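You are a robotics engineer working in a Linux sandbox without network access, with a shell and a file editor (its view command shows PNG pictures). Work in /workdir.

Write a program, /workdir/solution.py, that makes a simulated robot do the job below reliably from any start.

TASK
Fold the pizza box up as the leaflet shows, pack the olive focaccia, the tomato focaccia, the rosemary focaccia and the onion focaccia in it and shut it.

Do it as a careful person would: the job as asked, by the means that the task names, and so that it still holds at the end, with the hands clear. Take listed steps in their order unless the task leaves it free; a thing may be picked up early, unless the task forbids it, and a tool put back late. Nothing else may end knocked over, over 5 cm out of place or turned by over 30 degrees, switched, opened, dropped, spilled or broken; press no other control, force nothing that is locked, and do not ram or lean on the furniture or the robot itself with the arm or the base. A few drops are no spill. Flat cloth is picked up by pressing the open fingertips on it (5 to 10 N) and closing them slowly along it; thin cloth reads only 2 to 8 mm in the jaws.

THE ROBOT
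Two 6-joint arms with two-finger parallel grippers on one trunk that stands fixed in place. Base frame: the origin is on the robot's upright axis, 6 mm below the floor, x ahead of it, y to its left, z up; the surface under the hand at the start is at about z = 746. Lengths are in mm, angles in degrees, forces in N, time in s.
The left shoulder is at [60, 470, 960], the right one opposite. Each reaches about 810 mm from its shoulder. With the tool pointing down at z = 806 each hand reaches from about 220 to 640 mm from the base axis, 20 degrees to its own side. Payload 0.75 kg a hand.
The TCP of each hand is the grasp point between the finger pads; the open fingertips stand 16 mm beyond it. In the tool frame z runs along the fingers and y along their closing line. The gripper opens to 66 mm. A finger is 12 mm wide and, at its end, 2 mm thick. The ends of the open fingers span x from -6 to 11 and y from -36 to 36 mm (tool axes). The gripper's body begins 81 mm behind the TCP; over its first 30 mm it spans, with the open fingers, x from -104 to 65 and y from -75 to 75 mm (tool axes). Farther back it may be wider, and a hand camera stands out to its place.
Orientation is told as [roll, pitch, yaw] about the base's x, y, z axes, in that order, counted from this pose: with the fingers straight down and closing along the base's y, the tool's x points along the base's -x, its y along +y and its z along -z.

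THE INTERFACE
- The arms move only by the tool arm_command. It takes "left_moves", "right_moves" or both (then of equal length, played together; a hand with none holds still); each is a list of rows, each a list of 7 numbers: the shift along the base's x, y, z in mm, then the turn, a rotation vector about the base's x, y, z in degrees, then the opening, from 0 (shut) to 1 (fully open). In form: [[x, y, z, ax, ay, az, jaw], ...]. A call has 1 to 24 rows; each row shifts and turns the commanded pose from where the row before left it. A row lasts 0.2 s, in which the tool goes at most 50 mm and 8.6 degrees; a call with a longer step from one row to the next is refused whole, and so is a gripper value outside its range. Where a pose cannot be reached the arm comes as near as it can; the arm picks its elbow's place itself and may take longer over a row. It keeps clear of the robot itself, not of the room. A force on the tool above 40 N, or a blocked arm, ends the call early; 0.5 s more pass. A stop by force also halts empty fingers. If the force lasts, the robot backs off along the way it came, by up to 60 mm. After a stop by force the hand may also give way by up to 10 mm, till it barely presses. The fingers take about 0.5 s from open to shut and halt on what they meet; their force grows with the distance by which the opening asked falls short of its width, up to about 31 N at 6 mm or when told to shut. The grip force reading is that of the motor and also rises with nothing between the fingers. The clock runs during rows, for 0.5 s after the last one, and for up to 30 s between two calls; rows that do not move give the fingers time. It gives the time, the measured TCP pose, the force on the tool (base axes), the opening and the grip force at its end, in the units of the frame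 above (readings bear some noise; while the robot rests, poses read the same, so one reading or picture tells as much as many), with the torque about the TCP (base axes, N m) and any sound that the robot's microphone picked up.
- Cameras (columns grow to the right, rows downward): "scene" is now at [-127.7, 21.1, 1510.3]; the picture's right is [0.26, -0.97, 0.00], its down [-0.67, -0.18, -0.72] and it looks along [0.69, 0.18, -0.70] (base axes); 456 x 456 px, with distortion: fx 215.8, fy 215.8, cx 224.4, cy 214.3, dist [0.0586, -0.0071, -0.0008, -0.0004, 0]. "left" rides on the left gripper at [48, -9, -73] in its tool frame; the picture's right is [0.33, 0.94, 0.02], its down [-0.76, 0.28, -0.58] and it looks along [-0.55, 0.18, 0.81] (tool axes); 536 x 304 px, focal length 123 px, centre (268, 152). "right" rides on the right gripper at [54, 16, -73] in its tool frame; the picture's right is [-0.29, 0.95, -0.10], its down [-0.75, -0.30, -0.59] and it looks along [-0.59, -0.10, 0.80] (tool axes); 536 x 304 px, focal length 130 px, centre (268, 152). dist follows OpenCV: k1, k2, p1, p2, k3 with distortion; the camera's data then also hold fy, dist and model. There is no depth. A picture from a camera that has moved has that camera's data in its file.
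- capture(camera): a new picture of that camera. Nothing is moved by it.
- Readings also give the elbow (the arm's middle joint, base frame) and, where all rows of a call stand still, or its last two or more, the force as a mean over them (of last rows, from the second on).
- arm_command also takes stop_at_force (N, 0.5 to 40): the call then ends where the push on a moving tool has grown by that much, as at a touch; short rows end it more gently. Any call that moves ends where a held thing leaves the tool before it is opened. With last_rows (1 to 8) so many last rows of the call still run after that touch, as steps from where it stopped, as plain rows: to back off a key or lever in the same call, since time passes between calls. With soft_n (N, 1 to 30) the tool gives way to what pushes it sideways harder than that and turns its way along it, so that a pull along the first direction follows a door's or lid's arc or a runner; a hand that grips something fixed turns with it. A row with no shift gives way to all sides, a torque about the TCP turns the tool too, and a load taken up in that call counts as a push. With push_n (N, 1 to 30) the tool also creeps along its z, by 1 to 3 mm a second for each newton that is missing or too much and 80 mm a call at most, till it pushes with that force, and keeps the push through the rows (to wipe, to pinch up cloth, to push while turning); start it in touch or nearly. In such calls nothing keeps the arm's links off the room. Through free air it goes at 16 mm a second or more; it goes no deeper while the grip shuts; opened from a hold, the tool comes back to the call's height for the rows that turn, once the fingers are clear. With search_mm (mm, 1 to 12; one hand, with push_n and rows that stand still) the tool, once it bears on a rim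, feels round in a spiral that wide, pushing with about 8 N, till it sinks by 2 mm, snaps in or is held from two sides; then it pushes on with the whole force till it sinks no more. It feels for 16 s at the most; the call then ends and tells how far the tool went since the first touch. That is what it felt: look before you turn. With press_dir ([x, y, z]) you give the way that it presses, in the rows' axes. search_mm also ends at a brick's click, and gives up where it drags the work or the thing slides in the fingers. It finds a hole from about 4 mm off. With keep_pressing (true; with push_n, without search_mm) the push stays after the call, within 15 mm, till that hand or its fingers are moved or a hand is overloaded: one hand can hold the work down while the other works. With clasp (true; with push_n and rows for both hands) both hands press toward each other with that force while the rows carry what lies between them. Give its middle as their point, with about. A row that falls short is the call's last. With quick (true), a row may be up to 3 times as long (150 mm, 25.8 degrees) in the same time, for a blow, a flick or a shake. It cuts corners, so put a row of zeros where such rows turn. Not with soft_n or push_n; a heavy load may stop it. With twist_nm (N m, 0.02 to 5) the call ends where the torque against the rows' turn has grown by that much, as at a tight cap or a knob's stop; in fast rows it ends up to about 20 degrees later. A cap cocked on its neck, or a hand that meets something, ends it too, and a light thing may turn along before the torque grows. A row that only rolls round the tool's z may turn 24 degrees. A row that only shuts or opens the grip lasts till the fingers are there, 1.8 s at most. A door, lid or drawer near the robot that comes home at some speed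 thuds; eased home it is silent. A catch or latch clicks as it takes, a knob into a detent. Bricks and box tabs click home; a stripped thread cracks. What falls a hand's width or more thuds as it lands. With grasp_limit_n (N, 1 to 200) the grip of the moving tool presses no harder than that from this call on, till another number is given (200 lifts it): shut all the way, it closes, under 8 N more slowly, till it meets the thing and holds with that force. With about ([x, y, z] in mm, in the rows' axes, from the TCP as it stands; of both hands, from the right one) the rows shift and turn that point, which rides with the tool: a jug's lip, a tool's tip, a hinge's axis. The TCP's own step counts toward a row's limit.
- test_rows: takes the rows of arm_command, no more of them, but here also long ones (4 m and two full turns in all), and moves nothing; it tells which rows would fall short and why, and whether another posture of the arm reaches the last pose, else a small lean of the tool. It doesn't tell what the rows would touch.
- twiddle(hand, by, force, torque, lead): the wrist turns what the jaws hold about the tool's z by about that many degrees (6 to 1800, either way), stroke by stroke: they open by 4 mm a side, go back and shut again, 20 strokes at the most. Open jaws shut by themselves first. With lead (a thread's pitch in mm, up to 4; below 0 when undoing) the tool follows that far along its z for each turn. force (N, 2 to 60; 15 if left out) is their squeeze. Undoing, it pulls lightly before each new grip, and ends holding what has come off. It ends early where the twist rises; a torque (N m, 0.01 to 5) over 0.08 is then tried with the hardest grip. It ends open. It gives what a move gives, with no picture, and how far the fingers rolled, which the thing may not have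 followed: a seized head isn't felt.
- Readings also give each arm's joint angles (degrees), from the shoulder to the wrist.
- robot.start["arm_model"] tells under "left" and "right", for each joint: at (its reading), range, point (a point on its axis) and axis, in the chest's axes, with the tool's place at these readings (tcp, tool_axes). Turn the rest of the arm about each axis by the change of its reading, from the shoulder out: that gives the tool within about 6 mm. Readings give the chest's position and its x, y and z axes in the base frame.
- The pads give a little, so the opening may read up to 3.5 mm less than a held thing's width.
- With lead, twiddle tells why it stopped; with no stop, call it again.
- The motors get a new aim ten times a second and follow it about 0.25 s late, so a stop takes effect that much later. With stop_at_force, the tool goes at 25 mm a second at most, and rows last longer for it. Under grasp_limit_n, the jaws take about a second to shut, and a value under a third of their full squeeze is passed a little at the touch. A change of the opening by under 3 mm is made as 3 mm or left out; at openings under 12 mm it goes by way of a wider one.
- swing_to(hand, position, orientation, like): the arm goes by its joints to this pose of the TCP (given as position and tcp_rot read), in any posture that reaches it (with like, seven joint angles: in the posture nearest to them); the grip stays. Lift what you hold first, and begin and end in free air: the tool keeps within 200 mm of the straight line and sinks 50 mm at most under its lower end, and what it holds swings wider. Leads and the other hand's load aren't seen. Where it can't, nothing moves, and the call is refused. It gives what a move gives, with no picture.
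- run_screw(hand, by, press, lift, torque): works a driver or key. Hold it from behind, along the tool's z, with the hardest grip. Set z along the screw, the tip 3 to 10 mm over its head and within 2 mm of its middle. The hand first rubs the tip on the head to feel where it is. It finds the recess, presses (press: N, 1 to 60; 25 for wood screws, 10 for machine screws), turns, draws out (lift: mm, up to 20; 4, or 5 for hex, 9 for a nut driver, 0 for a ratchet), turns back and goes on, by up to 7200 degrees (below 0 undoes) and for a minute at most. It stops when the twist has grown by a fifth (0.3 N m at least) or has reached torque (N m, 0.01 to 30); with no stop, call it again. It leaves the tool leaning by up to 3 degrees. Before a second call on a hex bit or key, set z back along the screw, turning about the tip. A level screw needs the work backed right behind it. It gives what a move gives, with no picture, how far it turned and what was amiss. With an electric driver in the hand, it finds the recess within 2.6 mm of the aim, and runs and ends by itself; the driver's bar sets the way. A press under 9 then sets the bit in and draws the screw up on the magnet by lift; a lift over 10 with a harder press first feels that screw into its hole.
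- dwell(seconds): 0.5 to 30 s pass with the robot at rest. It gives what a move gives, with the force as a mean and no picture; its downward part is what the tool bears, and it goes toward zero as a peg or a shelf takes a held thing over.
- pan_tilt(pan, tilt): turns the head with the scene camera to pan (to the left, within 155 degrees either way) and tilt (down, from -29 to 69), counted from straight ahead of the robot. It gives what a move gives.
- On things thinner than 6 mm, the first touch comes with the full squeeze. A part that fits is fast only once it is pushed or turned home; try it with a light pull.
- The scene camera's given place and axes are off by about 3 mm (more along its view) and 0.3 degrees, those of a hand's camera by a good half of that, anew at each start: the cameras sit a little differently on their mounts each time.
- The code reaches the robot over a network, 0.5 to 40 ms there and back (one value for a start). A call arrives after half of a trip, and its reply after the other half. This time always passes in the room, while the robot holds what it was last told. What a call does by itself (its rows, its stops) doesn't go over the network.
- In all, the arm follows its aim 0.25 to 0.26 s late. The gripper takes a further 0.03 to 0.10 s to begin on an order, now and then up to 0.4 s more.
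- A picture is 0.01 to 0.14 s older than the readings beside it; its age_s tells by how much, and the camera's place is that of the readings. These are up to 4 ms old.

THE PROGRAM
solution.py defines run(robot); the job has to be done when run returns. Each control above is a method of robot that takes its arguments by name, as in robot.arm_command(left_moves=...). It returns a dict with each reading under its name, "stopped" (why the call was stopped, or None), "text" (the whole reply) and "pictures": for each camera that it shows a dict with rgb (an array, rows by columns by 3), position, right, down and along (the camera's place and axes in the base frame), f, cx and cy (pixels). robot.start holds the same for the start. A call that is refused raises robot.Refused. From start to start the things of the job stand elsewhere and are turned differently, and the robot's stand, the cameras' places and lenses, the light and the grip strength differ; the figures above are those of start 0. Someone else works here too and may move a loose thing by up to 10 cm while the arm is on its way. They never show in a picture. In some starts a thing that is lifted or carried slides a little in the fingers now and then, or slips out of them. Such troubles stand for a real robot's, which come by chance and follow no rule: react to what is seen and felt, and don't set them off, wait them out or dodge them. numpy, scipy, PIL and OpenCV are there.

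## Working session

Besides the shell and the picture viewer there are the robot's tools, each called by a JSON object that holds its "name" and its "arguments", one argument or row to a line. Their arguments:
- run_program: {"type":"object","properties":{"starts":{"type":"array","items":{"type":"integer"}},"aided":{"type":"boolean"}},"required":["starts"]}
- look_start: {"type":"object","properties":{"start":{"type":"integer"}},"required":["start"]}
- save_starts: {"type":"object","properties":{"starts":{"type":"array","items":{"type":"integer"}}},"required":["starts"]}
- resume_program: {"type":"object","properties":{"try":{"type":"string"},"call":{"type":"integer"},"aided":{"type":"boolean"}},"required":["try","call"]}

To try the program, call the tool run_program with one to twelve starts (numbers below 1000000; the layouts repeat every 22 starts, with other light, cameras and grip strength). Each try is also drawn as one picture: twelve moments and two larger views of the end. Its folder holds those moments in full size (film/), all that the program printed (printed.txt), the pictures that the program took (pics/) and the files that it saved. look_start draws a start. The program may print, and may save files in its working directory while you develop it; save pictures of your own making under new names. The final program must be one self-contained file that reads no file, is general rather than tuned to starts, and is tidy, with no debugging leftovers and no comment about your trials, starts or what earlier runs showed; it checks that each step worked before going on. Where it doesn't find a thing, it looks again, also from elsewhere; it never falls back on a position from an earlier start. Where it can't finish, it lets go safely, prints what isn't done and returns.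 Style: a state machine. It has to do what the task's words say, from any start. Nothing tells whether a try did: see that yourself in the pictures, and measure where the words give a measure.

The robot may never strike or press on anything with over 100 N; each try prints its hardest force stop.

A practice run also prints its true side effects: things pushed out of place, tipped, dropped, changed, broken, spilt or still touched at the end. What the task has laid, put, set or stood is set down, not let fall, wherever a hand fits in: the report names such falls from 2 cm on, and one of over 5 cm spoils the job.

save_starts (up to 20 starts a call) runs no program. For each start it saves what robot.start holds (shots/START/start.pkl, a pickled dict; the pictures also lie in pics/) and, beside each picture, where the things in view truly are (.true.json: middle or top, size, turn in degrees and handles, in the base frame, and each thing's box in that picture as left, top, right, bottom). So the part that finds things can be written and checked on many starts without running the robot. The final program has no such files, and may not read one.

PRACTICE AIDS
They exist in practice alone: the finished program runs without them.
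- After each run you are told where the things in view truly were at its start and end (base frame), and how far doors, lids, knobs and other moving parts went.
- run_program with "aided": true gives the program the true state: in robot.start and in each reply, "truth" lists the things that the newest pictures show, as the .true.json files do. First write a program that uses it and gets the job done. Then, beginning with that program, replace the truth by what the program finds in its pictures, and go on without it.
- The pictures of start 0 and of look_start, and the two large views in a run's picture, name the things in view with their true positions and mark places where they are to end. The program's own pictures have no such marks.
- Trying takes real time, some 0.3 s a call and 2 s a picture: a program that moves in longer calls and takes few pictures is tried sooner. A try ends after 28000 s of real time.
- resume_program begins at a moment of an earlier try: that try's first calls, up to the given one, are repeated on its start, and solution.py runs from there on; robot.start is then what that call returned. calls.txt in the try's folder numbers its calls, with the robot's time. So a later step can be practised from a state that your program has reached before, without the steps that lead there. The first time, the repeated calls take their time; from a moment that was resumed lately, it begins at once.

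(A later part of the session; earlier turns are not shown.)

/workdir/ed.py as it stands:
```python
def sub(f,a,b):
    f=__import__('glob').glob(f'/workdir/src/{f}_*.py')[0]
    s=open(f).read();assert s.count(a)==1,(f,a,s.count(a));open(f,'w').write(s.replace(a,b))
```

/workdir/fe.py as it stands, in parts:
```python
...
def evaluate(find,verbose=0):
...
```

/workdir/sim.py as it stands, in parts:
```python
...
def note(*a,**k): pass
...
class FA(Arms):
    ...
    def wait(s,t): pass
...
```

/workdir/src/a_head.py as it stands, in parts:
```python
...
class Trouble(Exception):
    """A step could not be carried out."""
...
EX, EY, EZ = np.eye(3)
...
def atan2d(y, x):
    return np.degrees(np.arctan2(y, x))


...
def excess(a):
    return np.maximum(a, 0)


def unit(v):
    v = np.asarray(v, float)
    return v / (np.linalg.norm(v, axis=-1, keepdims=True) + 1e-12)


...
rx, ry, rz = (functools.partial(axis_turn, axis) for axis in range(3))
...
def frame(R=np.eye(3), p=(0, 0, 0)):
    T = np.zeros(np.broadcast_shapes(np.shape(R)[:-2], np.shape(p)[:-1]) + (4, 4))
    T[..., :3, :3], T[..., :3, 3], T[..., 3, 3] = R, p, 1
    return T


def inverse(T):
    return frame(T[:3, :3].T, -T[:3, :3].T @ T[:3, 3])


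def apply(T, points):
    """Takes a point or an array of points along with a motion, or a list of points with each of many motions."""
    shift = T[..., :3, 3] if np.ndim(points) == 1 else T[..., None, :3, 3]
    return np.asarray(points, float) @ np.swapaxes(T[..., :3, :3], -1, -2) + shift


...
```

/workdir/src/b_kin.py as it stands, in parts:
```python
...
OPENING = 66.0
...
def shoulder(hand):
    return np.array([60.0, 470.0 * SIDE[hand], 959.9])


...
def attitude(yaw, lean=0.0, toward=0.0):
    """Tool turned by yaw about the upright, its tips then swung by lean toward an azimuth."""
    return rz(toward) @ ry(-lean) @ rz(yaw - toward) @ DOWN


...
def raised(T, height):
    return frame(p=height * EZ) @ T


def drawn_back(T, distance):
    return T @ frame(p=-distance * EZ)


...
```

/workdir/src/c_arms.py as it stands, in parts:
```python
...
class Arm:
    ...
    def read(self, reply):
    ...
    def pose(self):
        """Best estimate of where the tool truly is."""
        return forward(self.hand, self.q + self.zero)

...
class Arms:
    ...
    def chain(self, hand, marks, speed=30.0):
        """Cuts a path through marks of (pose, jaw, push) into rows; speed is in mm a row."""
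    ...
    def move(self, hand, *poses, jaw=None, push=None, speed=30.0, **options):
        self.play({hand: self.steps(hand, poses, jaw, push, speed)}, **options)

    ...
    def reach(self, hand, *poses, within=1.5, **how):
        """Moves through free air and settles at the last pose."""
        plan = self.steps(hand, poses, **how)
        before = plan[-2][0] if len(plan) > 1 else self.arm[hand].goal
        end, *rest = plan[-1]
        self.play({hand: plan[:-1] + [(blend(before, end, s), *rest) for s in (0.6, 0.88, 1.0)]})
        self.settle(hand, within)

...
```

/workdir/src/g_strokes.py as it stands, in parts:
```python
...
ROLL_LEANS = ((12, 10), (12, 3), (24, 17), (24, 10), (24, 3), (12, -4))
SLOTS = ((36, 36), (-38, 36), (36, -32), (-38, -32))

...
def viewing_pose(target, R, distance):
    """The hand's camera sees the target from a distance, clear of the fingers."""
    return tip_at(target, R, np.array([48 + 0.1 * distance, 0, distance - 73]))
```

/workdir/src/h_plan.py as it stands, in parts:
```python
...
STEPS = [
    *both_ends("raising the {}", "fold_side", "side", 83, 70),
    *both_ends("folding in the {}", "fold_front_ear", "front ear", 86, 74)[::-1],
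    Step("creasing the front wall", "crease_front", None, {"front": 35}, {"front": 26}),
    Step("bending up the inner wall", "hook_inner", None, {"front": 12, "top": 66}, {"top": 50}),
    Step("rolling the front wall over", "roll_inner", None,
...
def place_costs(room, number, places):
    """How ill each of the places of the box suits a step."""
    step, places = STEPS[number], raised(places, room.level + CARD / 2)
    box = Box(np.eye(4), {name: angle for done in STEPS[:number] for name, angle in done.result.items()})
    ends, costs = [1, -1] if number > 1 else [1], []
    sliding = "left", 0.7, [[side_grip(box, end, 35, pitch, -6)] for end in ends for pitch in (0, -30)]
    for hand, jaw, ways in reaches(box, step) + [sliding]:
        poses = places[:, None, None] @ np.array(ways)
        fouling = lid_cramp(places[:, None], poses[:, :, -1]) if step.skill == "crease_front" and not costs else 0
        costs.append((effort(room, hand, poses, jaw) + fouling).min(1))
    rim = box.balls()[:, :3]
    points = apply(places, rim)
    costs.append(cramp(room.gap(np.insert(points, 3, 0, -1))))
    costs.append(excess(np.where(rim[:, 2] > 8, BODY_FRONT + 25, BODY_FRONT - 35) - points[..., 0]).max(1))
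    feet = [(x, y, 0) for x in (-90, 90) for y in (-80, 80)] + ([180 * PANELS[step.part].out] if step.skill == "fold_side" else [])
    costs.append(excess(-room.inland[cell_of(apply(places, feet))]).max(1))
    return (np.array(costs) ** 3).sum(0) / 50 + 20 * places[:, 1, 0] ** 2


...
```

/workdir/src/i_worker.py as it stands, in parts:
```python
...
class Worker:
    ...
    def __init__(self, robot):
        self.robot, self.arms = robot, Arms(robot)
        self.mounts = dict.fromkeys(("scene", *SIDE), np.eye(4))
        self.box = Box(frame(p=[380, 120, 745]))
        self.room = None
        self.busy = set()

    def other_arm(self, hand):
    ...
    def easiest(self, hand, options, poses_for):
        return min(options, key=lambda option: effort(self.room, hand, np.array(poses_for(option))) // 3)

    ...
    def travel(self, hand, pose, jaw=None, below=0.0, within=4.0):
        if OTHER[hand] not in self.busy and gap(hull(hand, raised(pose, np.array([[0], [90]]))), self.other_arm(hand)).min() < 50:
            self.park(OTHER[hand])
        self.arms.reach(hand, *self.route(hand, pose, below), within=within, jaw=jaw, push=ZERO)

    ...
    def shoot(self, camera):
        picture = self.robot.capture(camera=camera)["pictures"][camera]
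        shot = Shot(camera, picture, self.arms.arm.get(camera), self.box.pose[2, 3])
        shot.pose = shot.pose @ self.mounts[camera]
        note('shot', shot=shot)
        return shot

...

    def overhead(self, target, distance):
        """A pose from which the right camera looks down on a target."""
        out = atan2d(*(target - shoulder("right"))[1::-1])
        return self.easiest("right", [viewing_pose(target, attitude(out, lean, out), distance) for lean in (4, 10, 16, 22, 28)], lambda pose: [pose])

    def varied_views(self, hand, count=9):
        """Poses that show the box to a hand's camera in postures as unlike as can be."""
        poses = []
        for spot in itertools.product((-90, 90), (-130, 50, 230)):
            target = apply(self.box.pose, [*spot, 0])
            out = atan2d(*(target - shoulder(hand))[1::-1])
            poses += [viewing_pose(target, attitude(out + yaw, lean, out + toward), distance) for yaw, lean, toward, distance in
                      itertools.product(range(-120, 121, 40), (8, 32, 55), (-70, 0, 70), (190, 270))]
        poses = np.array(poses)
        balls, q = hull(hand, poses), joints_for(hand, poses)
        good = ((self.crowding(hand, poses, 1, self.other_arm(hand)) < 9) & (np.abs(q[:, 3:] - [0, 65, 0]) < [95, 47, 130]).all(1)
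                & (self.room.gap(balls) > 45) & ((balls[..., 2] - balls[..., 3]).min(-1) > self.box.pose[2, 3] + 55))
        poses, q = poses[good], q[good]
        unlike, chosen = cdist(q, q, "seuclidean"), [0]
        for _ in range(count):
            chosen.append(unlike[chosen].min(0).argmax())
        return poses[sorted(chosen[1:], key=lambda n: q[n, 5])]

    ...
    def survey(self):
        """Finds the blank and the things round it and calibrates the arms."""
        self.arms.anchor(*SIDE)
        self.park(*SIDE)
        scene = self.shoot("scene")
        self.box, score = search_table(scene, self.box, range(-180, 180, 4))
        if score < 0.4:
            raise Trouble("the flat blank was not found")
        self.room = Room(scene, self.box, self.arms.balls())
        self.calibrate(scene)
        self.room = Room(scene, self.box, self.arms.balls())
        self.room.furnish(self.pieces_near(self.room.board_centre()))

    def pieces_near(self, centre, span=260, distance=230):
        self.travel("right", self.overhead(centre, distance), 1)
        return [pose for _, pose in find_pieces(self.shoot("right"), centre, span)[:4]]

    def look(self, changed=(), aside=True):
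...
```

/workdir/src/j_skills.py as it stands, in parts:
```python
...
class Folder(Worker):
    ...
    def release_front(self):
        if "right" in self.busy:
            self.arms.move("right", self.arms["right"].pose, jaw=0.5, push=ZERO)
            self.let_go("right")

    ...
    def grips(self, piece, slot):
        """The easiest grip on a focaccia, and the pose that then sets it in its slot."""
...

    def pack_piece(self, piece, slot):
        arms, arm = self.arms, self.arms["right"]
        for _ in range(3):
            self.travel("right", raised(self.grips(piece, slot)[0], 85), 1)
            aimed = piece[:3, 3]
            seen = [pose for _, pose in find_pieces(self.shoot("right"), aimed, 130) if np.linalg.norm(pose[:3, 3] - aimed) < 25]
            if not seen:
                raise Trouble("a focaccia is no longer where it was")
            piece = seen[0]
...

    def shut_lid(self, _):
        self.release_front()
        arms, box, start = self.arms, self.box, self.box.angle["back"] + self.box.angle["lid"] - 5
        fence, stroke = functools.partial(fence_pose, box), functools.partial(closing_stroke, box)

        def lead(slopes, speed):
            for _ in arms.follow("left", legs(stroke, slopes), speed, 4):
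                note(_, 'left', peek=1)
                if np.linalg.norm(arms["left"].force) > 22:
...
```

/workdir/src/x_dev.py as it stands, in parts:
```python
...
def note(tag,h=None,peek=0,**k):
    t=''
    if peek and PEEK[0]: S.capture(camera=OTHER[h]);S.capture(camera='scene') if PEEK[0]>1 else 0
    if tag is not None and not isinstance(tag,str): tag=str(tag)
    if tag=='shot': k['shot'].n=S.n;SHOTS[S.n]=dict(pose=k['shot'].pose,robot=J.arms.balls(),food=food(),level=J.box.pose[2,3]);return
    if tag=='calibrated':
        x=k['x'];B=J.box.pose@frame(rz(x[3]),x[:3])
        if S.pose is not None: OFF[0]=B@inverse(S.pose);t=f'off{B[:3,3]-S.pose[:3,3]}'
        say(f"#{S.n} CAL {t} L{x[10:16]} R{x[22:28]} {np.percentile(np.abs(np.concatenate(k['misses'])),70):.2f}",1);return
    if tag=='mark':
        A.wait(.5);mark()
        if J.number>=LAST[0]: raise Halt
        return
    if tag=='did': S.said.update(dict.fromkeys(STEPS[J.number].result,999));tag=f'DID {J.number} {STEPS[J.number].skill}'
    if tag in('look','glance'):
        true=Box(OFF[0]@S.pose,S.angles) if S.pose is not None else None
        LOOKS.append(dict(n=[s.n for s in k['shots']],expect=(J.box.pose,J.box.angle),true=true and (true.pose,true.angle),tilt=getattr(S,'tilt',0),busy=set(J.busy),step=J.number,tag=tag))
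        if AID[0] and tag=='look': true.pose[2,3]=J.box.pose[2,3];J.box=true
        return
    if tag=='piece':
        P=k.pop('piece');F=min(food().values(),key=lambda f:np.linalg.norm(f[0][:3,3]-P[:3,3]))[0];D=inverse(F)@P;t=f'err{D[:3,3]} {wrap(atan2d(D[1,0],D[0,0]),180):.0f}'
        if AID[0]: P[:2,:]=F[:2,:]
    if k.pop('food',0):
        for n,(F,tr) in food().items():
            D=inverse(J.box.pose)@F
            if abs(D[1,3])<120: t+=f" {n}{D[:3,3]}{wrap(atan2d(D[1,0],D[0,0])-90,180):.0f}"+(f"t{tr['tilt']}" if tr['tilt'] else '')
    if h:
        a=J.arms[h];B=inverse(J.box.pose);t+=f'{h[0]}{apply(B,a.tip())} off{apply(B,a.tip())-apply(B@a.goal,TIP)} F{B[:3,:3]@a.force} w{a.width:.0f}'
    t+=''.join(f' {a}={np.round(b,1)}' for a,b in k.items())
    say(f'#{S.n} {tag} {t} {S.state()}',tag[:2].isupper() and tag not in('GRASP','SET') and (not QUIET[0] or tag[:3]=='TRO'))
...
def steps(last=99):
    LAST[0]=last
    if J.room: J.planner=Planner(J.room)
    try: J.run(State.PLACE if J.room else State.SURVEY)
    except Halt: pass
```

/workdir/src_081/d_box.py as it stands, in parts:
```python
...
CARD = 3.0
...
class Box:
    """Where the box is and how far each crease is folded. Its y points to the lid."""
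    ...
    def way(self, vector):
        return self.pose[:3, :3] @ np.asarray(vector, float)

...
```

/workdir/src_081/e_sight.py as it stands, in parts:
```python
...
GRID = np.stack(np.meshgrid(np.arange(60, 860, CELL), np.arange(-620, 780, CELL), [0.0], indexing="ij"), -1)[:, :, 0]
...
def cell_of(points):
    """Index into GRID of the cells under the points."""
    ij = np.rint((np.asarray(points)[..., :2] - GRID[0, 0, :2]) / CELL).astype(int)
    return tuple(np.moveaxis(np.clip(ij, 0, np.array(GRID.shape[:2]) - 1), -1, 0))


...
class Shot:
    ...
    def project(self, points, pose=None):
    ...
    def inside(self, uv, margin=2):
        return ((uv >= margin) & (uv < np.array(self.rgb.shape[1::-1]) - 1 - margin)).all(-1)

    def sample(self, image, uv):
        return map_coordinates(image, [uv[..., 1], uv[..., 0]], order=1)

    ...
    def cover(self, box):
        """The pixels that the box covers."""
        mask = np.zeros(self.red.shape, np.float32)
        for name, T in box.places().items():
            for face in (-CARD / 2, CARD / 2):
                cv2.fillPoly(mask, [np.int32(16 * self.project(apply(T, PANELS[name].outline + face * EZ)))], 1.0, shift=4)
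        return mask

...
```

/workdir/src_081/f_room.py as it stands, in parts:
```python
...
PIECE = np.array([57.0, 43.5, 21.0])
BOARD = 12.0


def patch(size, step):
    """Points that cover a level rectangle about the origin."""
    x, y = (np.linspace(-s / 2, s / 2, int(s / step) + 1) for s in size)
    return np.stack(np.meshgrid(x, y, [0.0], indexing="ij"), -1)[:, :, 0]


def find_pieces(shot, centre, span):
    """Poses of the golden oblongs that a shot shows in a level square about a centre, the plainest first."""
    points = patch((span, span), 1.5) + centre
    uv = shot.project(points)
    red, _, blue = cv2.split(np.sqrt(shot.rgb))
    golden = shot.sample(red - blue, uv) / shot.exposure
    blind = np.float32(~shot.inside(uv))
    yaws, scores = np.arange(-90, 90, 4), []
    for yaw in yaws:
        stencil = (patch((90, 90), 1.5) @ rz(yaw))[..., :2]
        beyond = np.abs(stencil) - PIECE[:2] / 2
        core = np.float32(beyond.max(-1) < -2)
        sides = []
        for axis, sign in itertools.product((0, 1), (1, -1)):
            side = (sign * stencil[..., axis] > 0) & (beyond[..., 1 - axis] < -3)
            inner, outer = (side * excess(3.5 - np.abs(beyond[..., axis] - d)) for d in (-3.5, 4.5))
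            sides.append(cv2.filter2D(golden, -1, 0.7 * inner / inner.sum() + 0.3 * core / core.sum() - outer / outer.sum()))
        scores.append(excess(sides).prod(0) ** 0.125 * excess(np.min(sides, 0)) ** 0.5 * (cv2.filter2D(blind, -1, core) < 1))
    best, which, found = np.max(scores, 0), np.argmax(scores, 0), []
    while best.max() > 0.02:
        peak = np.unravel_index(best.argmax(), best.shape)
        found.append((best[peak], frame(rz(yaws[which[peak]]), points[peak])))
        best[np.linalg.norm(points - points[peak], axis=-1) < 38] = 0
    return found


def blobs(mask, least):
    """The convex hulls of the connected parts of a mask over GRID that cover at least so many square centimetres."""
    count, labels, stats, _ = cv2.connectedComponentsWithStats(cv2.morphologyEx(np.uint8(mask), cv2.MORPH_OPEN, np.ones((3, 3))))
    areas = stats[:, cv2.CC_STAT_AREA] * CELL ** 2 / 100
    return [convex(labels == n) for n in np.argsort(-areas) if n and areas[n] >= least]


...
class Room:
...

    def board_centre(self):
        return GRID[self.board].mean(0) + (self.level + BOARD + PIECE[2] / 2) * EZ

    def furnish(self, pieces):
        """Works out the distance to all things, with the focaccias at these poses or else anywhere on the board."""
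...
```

```bash
cd /workdir && python3 - <<'E'
s=open('src/f_room.py').read()
a=s.index('def find_pieces');b=s.index('def blobs')
s=s[:a]+'''def find_pieces(shot, centre, span, possible):
    """Poses of the golden oblongs with six toppings that a shot shows in a level square about a centre, the plainest first."""
    points = patch((span, span), 1.5) + centre
    uv = shot.project(points + PIECE[2] / 2 * EZ)
    golden = cv2.GaussianBlur(shot.sample(np.sqrt(shot.rgb) @ [1, 0, -1], uv) / shot.exposure, (0, 0), 0.8)
    dough = cv2.GaussianBlur(shot.sample(np.log(shot.rgb + 15) @ [0.4, 1, -0.4], uv), (0, 0), 0.7)
    spotty = cv2.GaussianBlur(cv2.morphologyEx(dough, cv2.MORPH_BLACKHAT, cv2.getStructuringElement(cv2.MORPH_ELLIPSE, (13, 13))), (0, 0), 1.8)
    allowed = np.float32(shot.inside(uv) & possible(points))

    def at(image, poses, marks):
        cells = (apply(poses, marks.reshape(-1, 3)) - points[0, 0])[..., :2] / 1.5
        return map_coordinates(image, np.moveaxis(cells, -1, 0), order=1).reshape(-1, *marks.shape[:-1])

    def likeness(poses):
        toppings = np.sort(excess(at(spotty, poses, TOPPINGS) - 0.8 * at(spotty, poses, CRUST).mean(1, keepdims=True)))
        sides = excess(-np.diff(at(golden, poses, BRINKS).mean(-1), axis=1)[:, 0]) + 0.02
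        return (toppings[:, :4] * sides).prod(1) ** 0.125 * at(allowed, poses, BRINKS[0]).min((1, 2))

    busy = cv2.blur(spotty, (25, 25))[::2, ::2]
    poses = frame(rz(np.arange(-90, 90, 7.5))[:, None], points[::2, ::2][busy >= min(0.02, busy.max())]).reshape(-1, 4, 4)
    shifts = np.array([frame(rz(yaw), shift) for yaw in np.arange(-6, 7, 1.5) for shift in patch((6, 6), 1).reshape(-1, 3)])
    scores, found = likeness(poses), []
    while scores.max() > 0.07:
        near = poses[scores.argmax()] @ shifts
        found.append(near[likeness(near).argmax()])
        scores[np.linalg.norm(poses[:, :3, 3] - found[-1][:3, 3], axis=1) < 43] = 0
    return found


'''+s[b:]
s=s.replace('''BOARD = 12.0
''','''BOARD = 12.0
CORNERS = np.array([(1, 1, 0), (-1, 1, 0), (-1, -1, 0), (1, -1, 0)])
TOPPINGS = np.array(list(itertools.product((-17.5, 0, 17.5), (-10.5, 10.5), [0])))
CRUST = np.array(list(itertools.product((-24, -8.7, 8.7, 24), (-18, 0, 18), [0])))
BRINKS = np.array([np.linspace(c, np.roll(c, 1, 0), 9, axis=1)[:, 2:-2] for c in (CORNERS * (PIECE / 2 + d) for d in (-3, 3.5))])
''')
open('src/f_room.py','w').write(s)
from ed import sub
sub('g','48 + 0.1 * distance','50 - 0.17 * distance')
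E
cat > t.py <<'E'
from fe import *
import fe
def f(s,c,span):
    o=[o for o in D if o['pose'] is s.pose][0]
    B=Box(*o['box']) if o['box'] else None
    def poss(p):
        if B is None: return p[...,0]>0
        l=apply(inverse(B.pose),p)
        if c[2]<o['level']+15: return (np.abs(l[...,:2])<[100,80]).all(-1)
        return s.sample(s.cover(B),s.project(p+10*EZ))<.5
    return [(1,p) for p in find_pieces(s,c,span,poss)]
e=evaluate(f)
E
python3 t.py
```

```text
n 117 miss [(25, 'ro'), (60, 'to'), (64, 'to'), (96, 'on')] 
 tp [(1.0, 0, 'ro'), (1.0, 0, 'to'), (1.0, 1, 'ol'), (1.0, 1, 'ro'), (1.0, 2, 'ol'), (1.0, 2, 'on')] 
 fp [(1.0, 96), (1.0, 63), (1.0, 62), (1.0, 25)] 
 err [[1.4, 2.6, 6.2], [1.2, 2.7, 6.2], [1.4, 3.5, 4.7]] []
```

```bash
cd /workdir && python3 - <<'E'
from ed import sub
sub('f','def find_pieces(shot, centre, span, possible):','def find_pieces(shot, centre, span):')
sub('f','allowed = np.float32(shot.inside(uv) & possible(points))','in_view = np.float32(shot.inside(uv))')
sub('f','at(allowed,','at(in_view,')
sub('f','''    def board_centre(self):
        return GRID[self.board].mean(0) + (self.level + BOARD + PIECE[2] / 2) * EZ
''','''    def search_spots(self):
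        """Where to look for focaccias: the near and the far half of the board, then all round it."""
        centre = GRID[self.board].mean(0) + (self.level + BOARD) * EZ
        out = unit((centre - shoulder("right")) * [1, 1, 0])
        spots = [centre + rz(a) @ out * r for a, r in [(180, 40), (0, 40)] + [(a, 125) for a in range(90, 450, 60)]]
        return spots[:2] + [spot for spot in spots[2:] if spot[0] > 270 and np.linalg.norm((spot - shoulder("right"))[:2]) < 680]
''')
sub('i','''        self.room.furnish(self.pieces_near(self.room.board_centre()))

    def pieces_near(self, centre, span=260, distance=230):
        self.travel("right", self.overhead(centre, distance), 1)
        return [pose for _, pose in find_pieces(self.shoot("right"), centre, span)[:4]]
''','''        pieces = []
        for spot in self.room.search_spots()[:2]:
            pieces += [new for new in self.pieces_under(spot) if all(np.linalg.norm((new - old)[:3, 3]) > 35 for old in pieces)]
        self.room.furnish(pieces if len(pieces) >= len(SLOTS) else None)

    def in_box(self, place):
        return (np.abs(apply(inverse(self.box.pose), place)[:2]) < [80, 60]).all()

    def pieces_near(self, spot, span):
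        """The focaccias that the right camera sees round a spot, which is either in the box or beside it."""
        shot, inside, pieces = self.shoot("right"), self.in_box(spot), []
        for piece in find_pieces(shot, np.r_[spot[:2], self.room.level + (CARD if inside else BOARD) + PIECE[2] / 2], span):
            place, ray = piece[:3, 3], (piece - shot.pose)[:3, 3]
            beside = self.room.inland[cell_of(place)] > -20 and shot.sample(shot.cover(self.box), shot.project(place[None])) < 0.5
            if self.in_box(place) if inside else beside:
                pieces.append(piece if inside or self.room.board[cell_of(place)] else frame(p=-BOARD / ray[2] * ray) @ piece)
        return pieces

    def pieces_under(self, spot):
        """Takes the right camera over a spot and looks for focaccias there."""
        out = atan2d(*(spot - shoulder("right"))[1::-1])
        views = [viewing_pose(spot, attitude(out, lean, out), 235) for lean in (-8, -2, 4, 10, 16, 22)]
        self.travel("right", self.easiest("right", views, lambda pose: [pose]), 1, within=10)
        return self.pieces_near(spot, 280)
''')
s=open('src/i_worker.py').read();a=s.index('    def overhead');b=s.index('    def varied_views');open('src/i_worker.py','w').write(s[:a]+s[b:])
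sub('i','''        self.busy = set()
''','''        self.busy, self.free_slots = set(), list(SLOTS)
''')
s=open('src/j_skills.py').read();a=s.index('    def pack_piece');b=s.index('    def shut_lid')
s=s[:a]+'''    def pick_up(self, piece, slot):
        """Takes a close look at a focaccia and grips it; returns the poses that set it back and in its slot."""
        arms = self.arms
        for _ in range(3):
            self.travel("right", raised(self.grips(piece, slot)[0], 85), 1)
            aimed = piece[:3, 3]
            seen = [pose for pose in self.pieces_near(aimed, 140) if np.linalg.norm(pose[:3, 3] - aimed) < 32]
            if not seen:
                raise Trouble("a focaccia is no longer where it was")
            piece = seen[0]
            note('piece', piece=piece)
            if np.linalg.norm(piece[:3, 3] - aimed) < 10:
                break
        grip, drop = self.grips(piece, slot)
        self.travel("right", raised(grip, 50), 0.92)
        self.busy.add("right")
        arms.reach("right", raised(grip, 26), speed=12)
        arms.reach("right", grip, speed=8)
        arms.move("right", jaw=0, grasp_limit_n=3.5)
        arms.wait(0.7)
        note('GRASP', 'right')
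        self.check_load()
        return grip, drop

    def check_load(self):
        if not 31 < self.arms["right"].width < 52:
            raise Trouble("the focaccia is not between the fingers")

    def set_down(self, pose):
        """Carries the focaccia to where the hand is in a pose, and leaves it there."""
        arms, arm = self.arms, self.arms["right"]
        arms.move("right", raised(arm.goal, 70), speed=12)
        self.check_load()
        self.travel("right", raised(pose, 70), below=12)
        arms.reach("right", raised(pose, 26), speed=12)
        self.check_load()
        arms.reach("right", pose, speed=6)
        note('SET', 'right')
        arms.move("right", jaw=(arm.width + 9) / OPENING)
        arms.move("right", drawn_back(pose, 25), raised(drawn_back(pose, 25), 50), speed=10, grasp_limit_n=200)
        self.busy.remove("right")

    def next_piece(self):
        """A focaccia that lies astray in the box, or else one beside it. Strikes off the slots that are taken."""
        for piece in self.pieces_under(self.box.pose[:3, 3]):
            place = apply(inverse(self.box.pose), piece[:3, 3])[:2]
            slot = min(SLOTS, key=lambda slot: np.linalg.norm(slot - place))
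            if slot in self.free_slots:
                if (np.abs(place) < np.abs(slot) - 8).any():
                    return piece
                self.free_slots.remove(slot)
        for spot in self.room.search_spots() if self.free_slots else ():
            for piece in self.pieces_under(spot):
                return piece
        if self.free_slots:
            raise Trouble("a focaccia was not found")

    def pack(self, _):
        self.release_front()
        while (piece := self.next_piece()) is not None:
            back, drop = self.pick_up(piece, self.free_slots[0])
            try:
                self.set_down(drop)
            except Trouble:
                self.check_load()
                self.set_down(back)
                raise
            del self.free_slots[0]
            note('PACKED', food=1)
        self.room.furnish([])

'''+s[b:]
open('src/j_skills.py','w').write(s)
sub('h',"feet = [(x, y, 0) for x in (-90, 90) for y in (-80, 80)] + (","feet = [*CORNERS * [112 if step is STEPS[-1] else 90, 80, 0]] + (")
sub('g','SLOTS = ((36, 36), (-38, 36), (36, -32), (-38, -32))','SLOTS = ((36, 38), (-38, 38), (36, -32), (-38, -32))')
sub('x',"        if AID[0]: P[:2,:]=F[:2,:]\n","")
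E
cat sim.py
```

```text
"""kinematic dry run of the whole job: sim.py [-v] layouts"""
import pickle,sys,time
exec(open('/workdir/off.py').read())
ROOMS=pickle.load(open('/workdir/rooms.pkl','rb'));from cam import start
def note(*a,**k): pass
class Rob:
    Refused=ZeroDivisionError
class FA(Arms):
    def play(s,plans,**o):
        n=max(map(len,plans.values()));H={}
        for h in SIDE:
            a=s.arm[h];p=plans.get(h,[(a.goal,a.jaw,a.push)]);p=p+p[-1:]*(n-len(p));T=np.array([x[0] for x in p]);H[h]=hull(h,T,p[-1][1])
            if h in plans:
                q=joints_for(h,T);w=np.linalg.norm(wrist(h,T),axis=1);x,y,z,r=np.moveaxis(H[h][:,:-6],-1,0);sx,sy,sz=shoulder(h)
                body=(np.minimum(np.maximum(x-BODY_FRONT,z-BODY_TOP),np.maximum(np.hypot(x-sx,y-sy)-68,z-sz-55))-r).min()
                m=np.minimum(q-JOINT_RANGE[:,0],JOINT_RANGE[:,1]-q).min(0);k=h[0].upper()
                s.rec(k+f'q{m.argmin()+1}',m.min(),5);s.rec(k+'far',602-w.max(),14);s.rec(k+'near',w.min()-145,15);s.rec(k+'body',body,8);s.rec(k+'room',s.J.room.gap(H[h][:,14:] if s.J.number==13 else H[h]).min(),6)
                s.rec(k+'jump',-np.abs(np.diff([a.q,*q],axis=0)).max(),-35);s.rec(k+'box',gap(H[h][:,14:],s.J.box.balls()).min() if s.J.number not in(4,9,10,11,12,14) and not s.shifting or not s.J.busy else 99,0)
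                a.goal,a.jaw,a.push=p[-1];a.q=a.aim=a.ordered=a.q_before=q[-1];a.width=max(a.jaw*66,40 if s.J.number==13 else 8)
        s.rec('arms',min(gap(a,b) for a,b in zip(*H.values())),-1 if s.J.number==5 else 3);s.sounds=['click']
    def rec(s,k,v,lim):
        if v<min(lim,s.bad.get(k,(999,))[0]):
            f=sys._getframe();w=[]
            while f: w+=[f.f_code.co_name];f=f.f_back
            s.bad[k]=(v,[x for x in w if x not in('rec','play','move','reach','nudge','follow')][0])
    def wait(s,t): pass
    def settle(s,*a,**k): pass
    def bear(s,*a): pass
Arm.learn=lambda s:None
class FJ(Job):
    def land(s,hand,pose,jaw,clear=60.):
        s.approach(hand,raised(pose,clear),jaw);s.arms.move(hand,raised(pose,-3));s.arms.move(hand,pose);return ZERO
    def pry(s,name):
        s.arms['left'].force=s.box.way(20*PANELS[name].out)+20*EZ;r=Job.pry(s,name);s.arms['left'].force=ZERO;return r
    def shoot(s,c): pass
    def confirm(s,*a): pass
    def measure(s,*a,**k): return True
    def pack(s,_):
        s.release_front()
        for P,slot in zip(s.room.pieces,SLOTS):
            g,d=s.grips(P,slot);s.travel('right',s.overhead(s.room.board_centre(),230));s.travel('right',raised(g,85));s.arms.move('right',g,raised(g,70));s.travel('right',raised(d,70),.6,below=12);s.arms.move('right',d,raised(d,70));s.travel('right',s.overhead(s.box.pose[:3,3],200))
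def fmt(A):
    t=' '.join(f'{k}{v:.0f}:{w}' for k,(v,w) in A.bad.items());A.bad={};return f'<{t}>' if t else ''
def one(s):
    rng=np.random.default_rng(s);r=Rob();r.start=start(s%22);J=FJ(r);A=J.arms=FA(r);A.J=J;A.bad={};A.shifting=0
    P,d,_=ROOMS[s%22];J.box=Box(P);J.room=Room.__new__(Room);J.room.__dict__.update(d);J.room.furnish(J.room.pieces);J.planner=Planner(J.room);J.park(*SIDE);J.look();A.bad={};o=f'{s}:'
    for J.number,st in enumerate(STEPS):
        T=J.planner.better_place(J.number,J.box.pose)
        if T is not None:
            A.shifting=1;(J.slide if J.number else J.drag)(T);A.shifting=0;J.box.pose=T@frame(rz(rng.normal()*1.5),[*rng.normal(size=2)*3,0]);J.look()
            o+=f' ({T[0,3]:.0f},{T[1,3]:.0f},{atan2d(T[1,0],T[0,0]):.0f})'+fmt(A)
        o+=f' {(50*place_costs(J.room,J.number,raised(J.box.pose,-J.box.pose[2,3])[None])[0])**(1/3):.0f}'
        getattr(J,st.skill)(st.part);J.box=J.box.folded(st.result)
        J.box.pose=J.box.pose@{4:frame(rz(2),[4,6,0]),5:frame(rz(-1),[-6,18,0])}.get(J.number,np.eye(4));J.look();t=fmt(A);o+=f'[{J.number}]'*bool(t)+t
    return o
if __name__=='__main__':
    import multiprocessing as mp
    for o in mp.Pool(2).imap(one,list(map(int,sys.argv[1:])) or range(22)): print(o,flush=True)
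```

```bash
cd /workdir && python3 - <<'E'
from ed import sub
s=open('src/j_skills.py').read();a=s.index('    def next_piece');b=s.index('    def shut_lid')
s=s[:a]+'''    def take_stock(self):
        """Looks into the box. Returns the slots in which a focaccia is seen, and the focaccias that lie in the way."""
        seen, strays = set(), []
        for piece in self.pieces_under(self.box.pose[:3, 3]):
            place = apply(inverse(self.box.pose), piece[:3, 3])[:2]
            slot = min(SLOTS, key=lambda slot: np.linalg.norm(slot - place))
            if slot in self.filled or (np.abs(place) > np.abs(slot) - 8).all():
                seen.add(slot)
            else:
                strays.append(piece)
        return seen, strays

    def pack(self, _):
        self.release_front()
        for _ in range(2 * len(SLOTS)):
            seen, strays = self.take_stock()
            note(f'PACKED {len(seen)}/{len(self.filled)} {len(strays)}', food=1)
            slot = min(SLOTS, key=lambda slot: (slot in self.filled, slot in seen))
            if slot in self.filled & seen:
                return
            beside = itertools.chain.from_iterable(map(self.pieces_under, self.room.search_spots()))
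            piece = next(itertools.chain(strays, beside), None)
            if piece is None:
                break
            back, drop = self.pick_up(piece, slot)
            try:
                self.set_down(drop)
            except Trouble:
                self.check_load()
                self.set_down(back)
                raise
            self.filled.add(slot)
        if len(self.filled | seen) < len(SLOTS):
            raise Trouble("a focaccia was not found")

'''+s[b:]
open('src/j_skills.py','w').write(s)
sub('i','self.busy, self.free_slots = set(), list(SLOTS)','self.busy, self.filled = set(), set()')
s=open('sim.py').read()
s=s.replace("s.travel('right',s.overhead(s.room.board_centre(),230))","[s.pieces_under(p) for p in s.room.search_spots()[:2+6*(slot==SLOTS[0])]]").replace("s.travel('right',s.overhead(s.box.pose[:3,3],200))","s.pieces_under(s.box.pose[:3,3])").replace("    def confirm","    def pieces_near(s,*a): return []\n    def confirm")
open('sim.py','w').write(s)
E
./mk.sh <<'E'

def trial():
    global TRIES
    TRIES=3;QUIET[0]=1;steps()
E
cat off.py; export OMP_NUM_THREADS=1; python3 sim.py 0 6 9 11 12 14 17 21
```

```text
import glob,numpy as np
exec(''.join(open(f).read() for f in sorted(glob.glob('/workdir/src/[a-w]_*.py')) if 'old' not in f))
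np.set_printoptions(precision=0,suppress=True,linewidth=220)
0: 12 (420,224,-12) 9 (380,238,24) 6[2]<Rq5-0:fold_ear> (340,196,-36) 11[3]<Rroom5:fold_ear> (400,224,-6) 6 2 (310,154,6) 42[6]<Rq5-1:roll_inner Rjump-104:roll_inner> 8[7]<Rbody3:hold_front> (370,126,-6) 10 10 11 10 10 (310,112,0) 31[13]<Rfar6:travel Rq23:pack> (390,196,-6) 3
6: (300,168,0) 2 (420,154,0) 0 0 (370,112,-12) 4 4 (370,84,-6) 2 4 3 4 3 5 3 (360,28,6) 2 6 7
9: 6 (420,126,0) 2 2 (380,84,-6) 5 6 1 7 5 5 5 (380,0,0) 1 2 1 2 1
11: (300,168,0) 0 (420,84,-6) 3 2 3 7 8[5]<Rroom5:hook_inner> (390,84,0) 2 1 5 1 (380,0,0) 5 1 1 2 1[14]<Rroom4:shut_lid>
12: (310,238,0) 0 (420,84,-6) 2 2 4 10 6 (390,84,0) 1 1 1 1 (380,0,0) 1 3 1 3 1
14: (300,168,0) 1 (420,112,0) 2 2 6[3]<Rq54:fold_ear> 2 1 (390,14,0) 0 0 0 8 1 0 0 7 4
17: (300,168,0) 1 (430,84,-12) 4 (390,98,0) 11 3 4 1 (390,14,0) 0 0 12 5 0 2 0 6 3
21: (300,168,0) 1 (420,112,0) 1 1 7 8 (390,14,0) 1[5]<Rbox-2:hook_inner> 1 1 2 4 2 1 1 8 1
```

{"name": "run_program", "arguments": {
  "starts": [28,31,36,43],
  "aided": true
}}

```text
start 28: the program ran to its end; ended at 1386 s after 752 calls; force stops 0; side effects: none; picture: runs/084_start28/film.png
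truly, at the start (base frame, mm): pizza box middle [307.0, 136.0, 734.0], turned -42.0 degrees; olive focaccia middle [427.0, -198.0, 754.0], turned -163.0 degrees; pizza box inside top [308.0, 137.0, 735.0], turned -42.0 degrees; tomato focaccia middle [546.0, -176.0, 754.0], turned 7.0 degrees; rosemary focaccia middle [501.0, -260.0, 754.0], turned 165.0 degrees; onion focaccia middle [509.0, -106.0, 754.0], turned -126.0 degrees; pizza box right side middle [400.0, 52.0, 734.0], turned to 0.0 degrees (shut 90.0, open 0.0); pizza box right front ear middle [328.0, -28.0, 734.0], turned to -0.0 degrees (shut 90.0, open 0.0); pizza box back wall middle [378.0, 215.0, 734.0], turned to -0.0 degrees (shut 90.0, open 0.0); pizza box front wall middle [236.0, 57.0, 734.0], turned to -0.0 degrees (shut 90.0, open 0.0); pizza box right back ear middle [471.0, 130.0, 734.0], turned to 0.0 degrees (shut 90.0, open 0.0); pizza box wall top middle [218.0, 37.0, 734.0], turned to -0.0 degrees (shut 90.0, open 0.0); pizza box left side middle [214.0, 220.0, 734.0], turned to 0.0 degrees (shut 90.0, open 0.0); serving board middle [498.0, -182.0, 738.0], turned -39.0 degrees; pizza box inner wall middle [200.0, 17.0, 734.0], turned to 0.0 degrees (shut 90.0, open 0.0); pizza box left back ear middle [284.0, 298.0, 734.0], turned to 0.0 degrees (shut 90.0, open 0.0)
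truly, at the end (base frame, mm): pizza box middle [358.0, 31.0, 734.0], turned 7.0 degrees; pizza box inside top [358.0, 33.0, 735.0], turned 7.0 degrees; pizza box wall top middle [367.0, -47.0, 782.0], turned to 89.2 degrees (shut 90.0, open 0.0); pizza box front wall middle [367.0, -50.0, 758.0], turned to 89.4 degrees (shut 90.0, open 0.0); pizza box inner wall middle [367.0, -43.0, 758.0], turned to 90.0 degrees (shut 90.0, open 0.0); pizza box lid flap middle [366.0, -39.0, 756.0], turned to 87.1 degrees (shut 90.0, open 0.0); pizza box lid middle [357.0, 37.0, 779.0], turned to 93.0 degrees (shut 90.0, open 0.0); pizza box left lid wing middle [265.0, 24.0, 760.0], turned to 100.6 degrees (shut 90.0, open 0.0); pizza box left side middle [257.0, 20.0, 758.0], turned to 89.5 degrees (shut 90.0, open 0.0); pizza box back wall middle [348.0, 113.0, 758.0], turned to 89.4 degrees (shut 90.0, open 0.0); pizza box right side middle [458.0, 43.0, 758.0], turned to 91.5 degrees (shut 90.0, open 0.0); serving board middle [498.0, -182.0, 738.0], turned -39.0 degrees; leaflet middle [701.0, 267.0, 865.0], turned -95.0 degrees
truly, parts that move: pizza box right side turns from 90 (shut) to 0 (open) degrees: 0 at the start, 0 to 143.1 on the way, 91.5 at the end; pizza box right front ear turns from 90 (shut) to 0 (open) degrees: -0 at the start, -14.6 to 146.4 on the way, 89.6 at the end; pizza box back wall turns from 90 (shut) to 0 (open) degrees: -0 at the start, -1.5 to 90.6 on the way, 89.4 at the end; pizza box front wall turns from 90 (shut) to 0 (open) degrees: -0 at the start, -0 to 91.3 on the way, 89.4 at the end; pizza box right back ear turns from 90 (shut) to 0 (open) degrees: 0 at the start, -14.9 to 160 on the way, 89.6 at the end; pizza box wall top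 turns from 90 (shut) to 0 (open) degrees: -0 at the start, -0 to 114.2 on the way, 89.2 at the end; pizza box left side turns from 90 (shut) to 0 (open) degrees: 0 at the start, 0 to 149.4 on the way, 89.5 at the end; pizza box inner wall turns from 90 (shut) to 0 (open) degrees: 0 at the start, 0 to 107.4 on the way, 90 at the end
#49 CAL off[-1 -0 1] L[-1 0 -0 2 1 1] R[-0 -0 1 1 -1 -1] 0.47
#81 TROUBLE the left hand fell short of its goal [311 171]y-8
#472 TROUBLE the near back ear is folded by only 78 degrees [390 96]y-0 tilt1
The box is folded, holds the four focaccias and is shut.
['#752 DID 14 shut_lid [358 31]y7 back=89 flap=87 lid=93']

start 31: the program ran to its end; ended at 1153 s after 632 calls; force stops 0; side effects: none; picture: runs/084_start31/film.png
truly, at the start (base frame, mm): pizza box middle [368.0, 198.0, 735.0], turned 10.0 degrees; olive focaccia middle [498.0, -159.0, 755.0], turned -115.0 degrees; pizza box inside top [368.0, 200.0, 736.0], turned 10.0 degrees; tomato focaccia middle [626.0, -181.0, 755.0], turned -114.0 degrees; rosemary focaccia middle [579.0, -102.0, 755.0], turned -40.0 degrees; onion focaccia middle [555.0, -225.0, 755.0], turned 64.0 degrees; pizza box left side middle [245.0, 176.0, 735.0], turned to 0.0 degrees (shut 90.0, open 0.0); pizza box front wall middle [387.0, 94.0, 735.0], turned to -0.0 degrees (shut 90.0, open 0.0); serving board middle [568.0, -170.0, 740.0], turned 42.0 degrees; pizza box left front ear middle [264.0, 70.0, 735.0], turned to -0.0 degrees (shut 90.0, open 0.0); pizza box wall top middle [392.0, 67.0, 735.0], turned to -0.0 degrees (shut 90.0, open 0.0); pizza box inner wall middle [397.0, 41.0, 735.0], turned to -0.0 degrees (shut 90.0, open 0.0); pizza box back wall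 middle [350.0, 302.0, 735.0], turned to -0.0 degrees (shut 90.0, open 0.0); pizza box left back ear middle [226.0, 279.0, 735.0], turned to 0.0 degrees (shut 90.0, open 0.0); pizza box right side middle [492.0, 220.0, 735.0], turned to 0.0 degrees (shut 90.0, open 0.0); pizza box right front ear middle [511.0, 115.0, 735.0], turned to -0.0 degrees (shut 90.0, open 0.0)
truly, at the end (base frame, mm): pizza box middle [391.0, 0.0, 735.0], turned -2.0 degrees; pizza box inside top [391.0, 2.0, 736.0], turned -2.0 degrees; pizza box wall top middle [388.0, -78.0, 783.0], turned to 87.3 degrees (shut 90.0, open 0.0); pizza box front wall middle [388.0, -82.0, 759.0], turned to 89.4 degrees (shut 90.0, open 0.0); pizza box lid flap middle [388.0, -70.0, 762.0], turned to 86.7 degrees (shut 90.0, open 0.0); pizza box inner wall middle [388.0, -75.0, 760.0], turned to 91.8 degrees (shut 90.0, open 0.0); pizza box lid middle [392.0, 7.0, 782.0], turned to 93.0 degrees (shut 90.0, open 0.0); pizza box left lid wing middle [298.0, 8.0, 764.0], turned to 99.3 degrees (shut 90.0, open 0.0); pizza box left side middle [290.0, 4.0, 759.0], turned to 91.3 degrees (shut 90.0, open 0.0); pizza box back wall middle [395.0, 83.0, 759.0], turned to 87.4 degrees (shut 90.0, open 0.0); pizza box right side middle [493.0, -4.0, 759.0], turned to 89.5 degrees (shut 90.0, open 0.0); serving board middle [567.0, -171.0, 740.0], turned 42.0 degrees; leaflet middle [752.0, 290.0, 866.0], turned -95.0 degrees
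truly, parts that move: pizza box left side turns from 90 (shut) to 0 (open) degrees: 0 at the start, 0 to 146.4 on the way, 91.3 at the end; pizza box front wall turns from 90 (shut) to 0 (open) degrees: -0 at the start, -0 to 90.5 on the way, 89.4 at the end; pizza box left front ear turns from 90 (shut) to 0 (open) degrees: -0 at the start, -23.2 to 155.8 on the way, 89.6 at the end; pizza box wall top turns from 90 (shut) to 0 (open) degrees: -0 at the start, -0 to 111.7 on the way, 87.3 at the end; pizza box inner wall turns from 90 (shut) to 0 (open) degrees: -0 at the start, -0 to 109.8 on the way, 91.8 at the end; pizza box back wall turns from 90 (shut) to 0 (open) degrees: -0 at the start, -1.4 to 90.7 on the way, 87.4 at the end; pizza box left back ear turns from 90 (shut) to 0 (open) degrees: 0 at the start, -23.5 to 165.7 on the way, 89.5 at the end; pizza box right side turns from 90 (shut) to 0 (open) degrees: 0 at the start, 0 to 141.6 on the way, 89.5 at the end
#47 CAL off[-1 -1 3] L[-1 -0 -0 4 1 3] R[-0 0 -0 0 1 -1] 0.47
The box is folded, holds the four focaccias and is shut.
['#632 DID 14 shut_lid [391 0]y-2 back=87 flap=87 lid=93']

start 36: the program ran to its end; ended at 1316 s after 710 calls; force stops 0; side effects: none; picture: runs/084_start36/film.png
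truly, at the start (base frame, mm): pizza box middle [330.0, -22.0, 751.0], turned 11.0 degrees; olive focaccia middle [466.0, -370.0, 771.0], turned -18.0 degrees; pizza box inside top [330.0, -20.0, 752.0], turned 11.0 degrees; tomato focaccia middle [376.0, -285.0, 771.0], turned -170.0 degrees; rosemary focaccia middle [370.0, -360.0, 771.0], turned -118.0 degrees; onion focaccia middle [492.0, -252.0, 771.0], turned 158.0 degrees; pizza box right side middle [454.0, 2.0, 751.0], turned to 0.0 degrees (shut 90.0, open 0.0); pizza box front wall middle [350.0, -126.0, 751.0], turned to -0.0 degrees (shut 90.0, open 0.0); pizza box back wall middle [310.0, 82.0, 751.0], turned to -0.0 degrees (shut 90.0, open 0.0); pizza box wall top middle [356.0, -152.0, 751.0], turned to -0.0 degrees (shut 90.0, open 0.0); pizza box left side middle [207.0, -46.0, 751.0], turned to 0.0 degrees (shut 90.0, open 0.0); pizza box right front ear middle [474.0, -103.0, 751.0], turned to -0.0 degrees (shut 90.0, open 0.0); pizza box right back ear middle [433.0, 106.0, 751.0], turned to 0.0 degrees (shut 90.0, open 0.0); pizza box inner wall middle [361.0, -179.0, 751.0], turned to -0.0 degrees (shut 90.0, open 0.0); pizza box left front ear middle [228.0, -151.0, 751.0], turned to -0.0 degrees (shut 90.0, open 0.0); pizza box lid middle [291.0, 181.0, 751.0], turned to 0.0 degrees (shut 90.0, open 0.0)
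truly, at the end (base frame, mm): pizza box inside top [390.0, 3.0, 752.0], turned -1.0 degrees; pizza box wall top middle [388.0, -77.0, 799.0], turned to 90.1 degrees (shut 90.0, open 0.0); pizza box front wall middle [388.0, -80.0, 775.0], turned to 89.4 degrees (shut 90.0, open 0.0); pizza box inner wall middle [388.0, -73.0, 775.0], turned to 89.1 degrees (shut 90.0, open 0.0); pizza box lid flap middle [389.0, -69.0, 773.0], turned to 87.6 degrees (shut 90.0, open 0.0); pizza box lid middle [390.0, 7.0, 796.0], turned to 92.6 degrees (shut 90.0, open 0.0); pizza box left lid wing middle [296.0, 6.0, 777.0], turned to 99.6 degrees (shut 90.0, open 0.0); pizza box left side middle [289.0, 4.0, 775.0], turned to 91.2 degrees (shut 90.0, open 0.0); pizza box back wall middle [391.0, 83.0, 775.0], turned to 89.9 degrees (shut 90.0, open 0.0); pizza box right side middle [492.0, 0.0, 775.0], turned to 89.5 degrees (shut 90.0, open 0.0); serving board middle [431.0, -310.0, 755.0], turned -85.0 degrees; leaflet middle [681.0, 133.0, 882.0], turned -92.0 degrees
truly, parts that move: pizza box right side turns from 90 (shut) to 0 (open) degrees: 0 at the start, 0 to 143.4 on the way, 89.5 at the end; pizza box front wall turns from 90 (shut) to 0 (open) degrees: -0 at the start, -0.1 to 90.5 on the way, 89.4 at the end; pizza box back wall turns from 90 (shut) to 0 (open) degrees: -0 at the start, -1.4 to 90.6 on the way, 89.9 at the end; pizza box wall top turns from 90 (shut) to 0 (open) degrees: -0 at the start, -0 to 116.6 on the way, 90.1 at the end; pizza box left side turns from 90 (shut) to 0 (open) degrees: 0 at the start, 0 to 145 on the way, 91.2 at the end; pizza box right front ear turns from 90 (shut) to 0 (open) degrees: -0 at the start, -15.4 to 151.8 on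 the way, 89.6 at the end; pizza box right back ear turns from 90 (shut) to 0 (open) degrees: 0 at the start, -15.7 to 161 on the way, 89.6 at the end; pizza box inner wall turns from 90 (shut) to 0 (open) degrees: -0 at the start, -0 to 109.1 on the way, 89.1 at the end
#48 CAL off[-4 -2 -1] L[1 0 0 -2 -0 2] R[-0 0 0 -0 1 -0] 0.48
#175 TROUBLE the finger slipped off the near side [426 80]y2
#553 TROUBLE the focaccia is not between the fingers [387 1]y-1
The box is folded, holds the four focaccias and is shut.
['#710 DID 14 shut_lid [390 2]y-1 back=90 flap=88 lid=93']

start 43: the program ran to its end; ended at 1219 s after 670 calls; force stops 0; side effects: none; picture: runs/084_start43/film.png
truly, at the start (base frame, mm): pizza box middle [362.0, 92.0, 750.0], turned 25.0 degrees; olive focaccia middle [476.0, -354.0, 770.0], turned 71.0 degrees; pizza box inside top [361.0, 94.0, 751.0], turned 25.0 degrees; tomato focaccia middle [543.0, -282.0, 770.0], turned -81.0 degrees; rosemary focaccia middle [481.0, -219.0, 770.0], turned -15.0 degrees; onion focaccia middle [401.0, -275.0, 770.0], turned 47.0 degrees; pizza box front wall middle [407.0, -3.0, 750.0], turned to -0.0 degrees (shut 90.0, open 0.0); pizza box wall top middle [419.0, -28.0, 750.0], turned to -0.0 degrees (shut 90.0, open 0.0); pizza box left front ear middle [294.0, -58.0, 750.0], turned to -0.0 degrees (shut 90.0, open 0.0); pizza box left side middle [248.0, 39.0, 750.0], turned to 0.0 degrees (shut 90.0, open 0.0); pizza box inner wall middle [430.0, -52.0, 750.0], turned to 0.0 degrees (shut 90.0, open 0.0); pizza box back wall middle [317.0, 188.0, 750.0], turned to -0.0 degrees (shut 90.0, open 0.0); pizza box right front ear middle [521.0, 49.0, 750.0], turned to -0.0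 degrees (shut 90.0, open 0.0); pizza box right side middle [476.0, 146.0, 750.0], turned to 0.0 degrees (shut 90.0, open 0.0); pizza box left back ear middle [204.0, 134.0, 750.0], turned to 0.0 degrees (shut 90.0, open 0.0); pizza box right back ear middle [431.0, 241.0, 750.0], turned to 0.0 degrees (shut 90.0, open 0.0)
truly, at the end (base frame, mm): pizza box middle [389.0, 28.0, 750.0], turned -4.0 degrees; pizza box inside top [389.0, 30.0, 751.0], turned -4.0 degrees; pizza box wall top middle [383.0, -50.0, 798.0], turned to 89.3 degrees (shut 90.0, open 0.0); pizza box front wall middle [383.0, -54.0, 774.0], turned to 89.4 degrees (shut 90.0, open 0.0); pizza box inner wall middle [384.0, -47.0, 774.0], turned to 89.8 degrees (shut 90.0, open 0.0); pizza box lid flap middle [384.0, -43.0, 771.0], turned to 87.6 degrees (shut 90.0, open 0.0); pizza box lid middle [389.0, 33.0, 794.0], turned to 92.6 degrees (shut 90.0, open 0.0); pizza box left side middle [288.0, 35.0, 774.0], turned to 89.5 degrees (shut 90.0, open 0.0); pizza box back wall middle [395.0, 109.0, 774.0], turned to 89.9 degrees (shut 90.0, open 0.0); pizza box right side middle [490.0, 21.0, 774.0], turned to 89.5 degrees (shut 90.0, open 0.0); serving board middle [480.0, -288.0, 754.0], turned 48.0 degrees; leaflet middle [712.0, 22.0, 881.0], turned -90.0 degrees
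truly, parts that move: pizza box front wall turns from 90 (shut) to 0 (open) degrees: -0 at the start, -0 to 91.1 on the way, 89.4 at the end; pizza box wall top turns from 90 (shut) to 0 (open) degrees: -0 at the start, -0 to 121.3 on the way, 89.3 at the end; pizza box left front ear turns from 90 (shut) to 0 (open) degrees: -0 at the start, -29 to 155.4 on the way, 89.6 at the end; pizza box left side turns from 90 (shut) to 0 (open) degrees: 0 at the start, 0 to 148.8 on the way, 89.5 at the end; pizza box inner wall turns from 90 (shut) to 0 (open) degrees: 0 at the start, 0 to 108.5 on the way, 89.8 at the end; pizza box back wall turns from 90 (shut) to 0 (open) degrees: -0 at the start, -1.6 to 90.7 on the way, 89.9 at the end; pizza box right front ear turns from 90 (shut) to 0 (open) degrees: -0 at the start, -16 to 148.2 on the way, 89.6 at the end; pizza box right side turns from 90 (shut) to 0 (open) degrees: 0 at the start, 0 to 143.5 on the way, 89.5 at the end
#47 CAL off[2 -2 1] L[-1 0 -1 4 0 2] R[0 0 -1 -1 1 2] 0.49
#79 TROUBLE the right hand fell short of its goal [325 163]y8
#550 TROUBLE the focaccia is not between the fingers [387 25]y-4
The box is folded, holds the four focaccias and is shut.
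['#670 DID 14 shut_lid [389 28]y-4 back=90 flap=88 lid=93']
```

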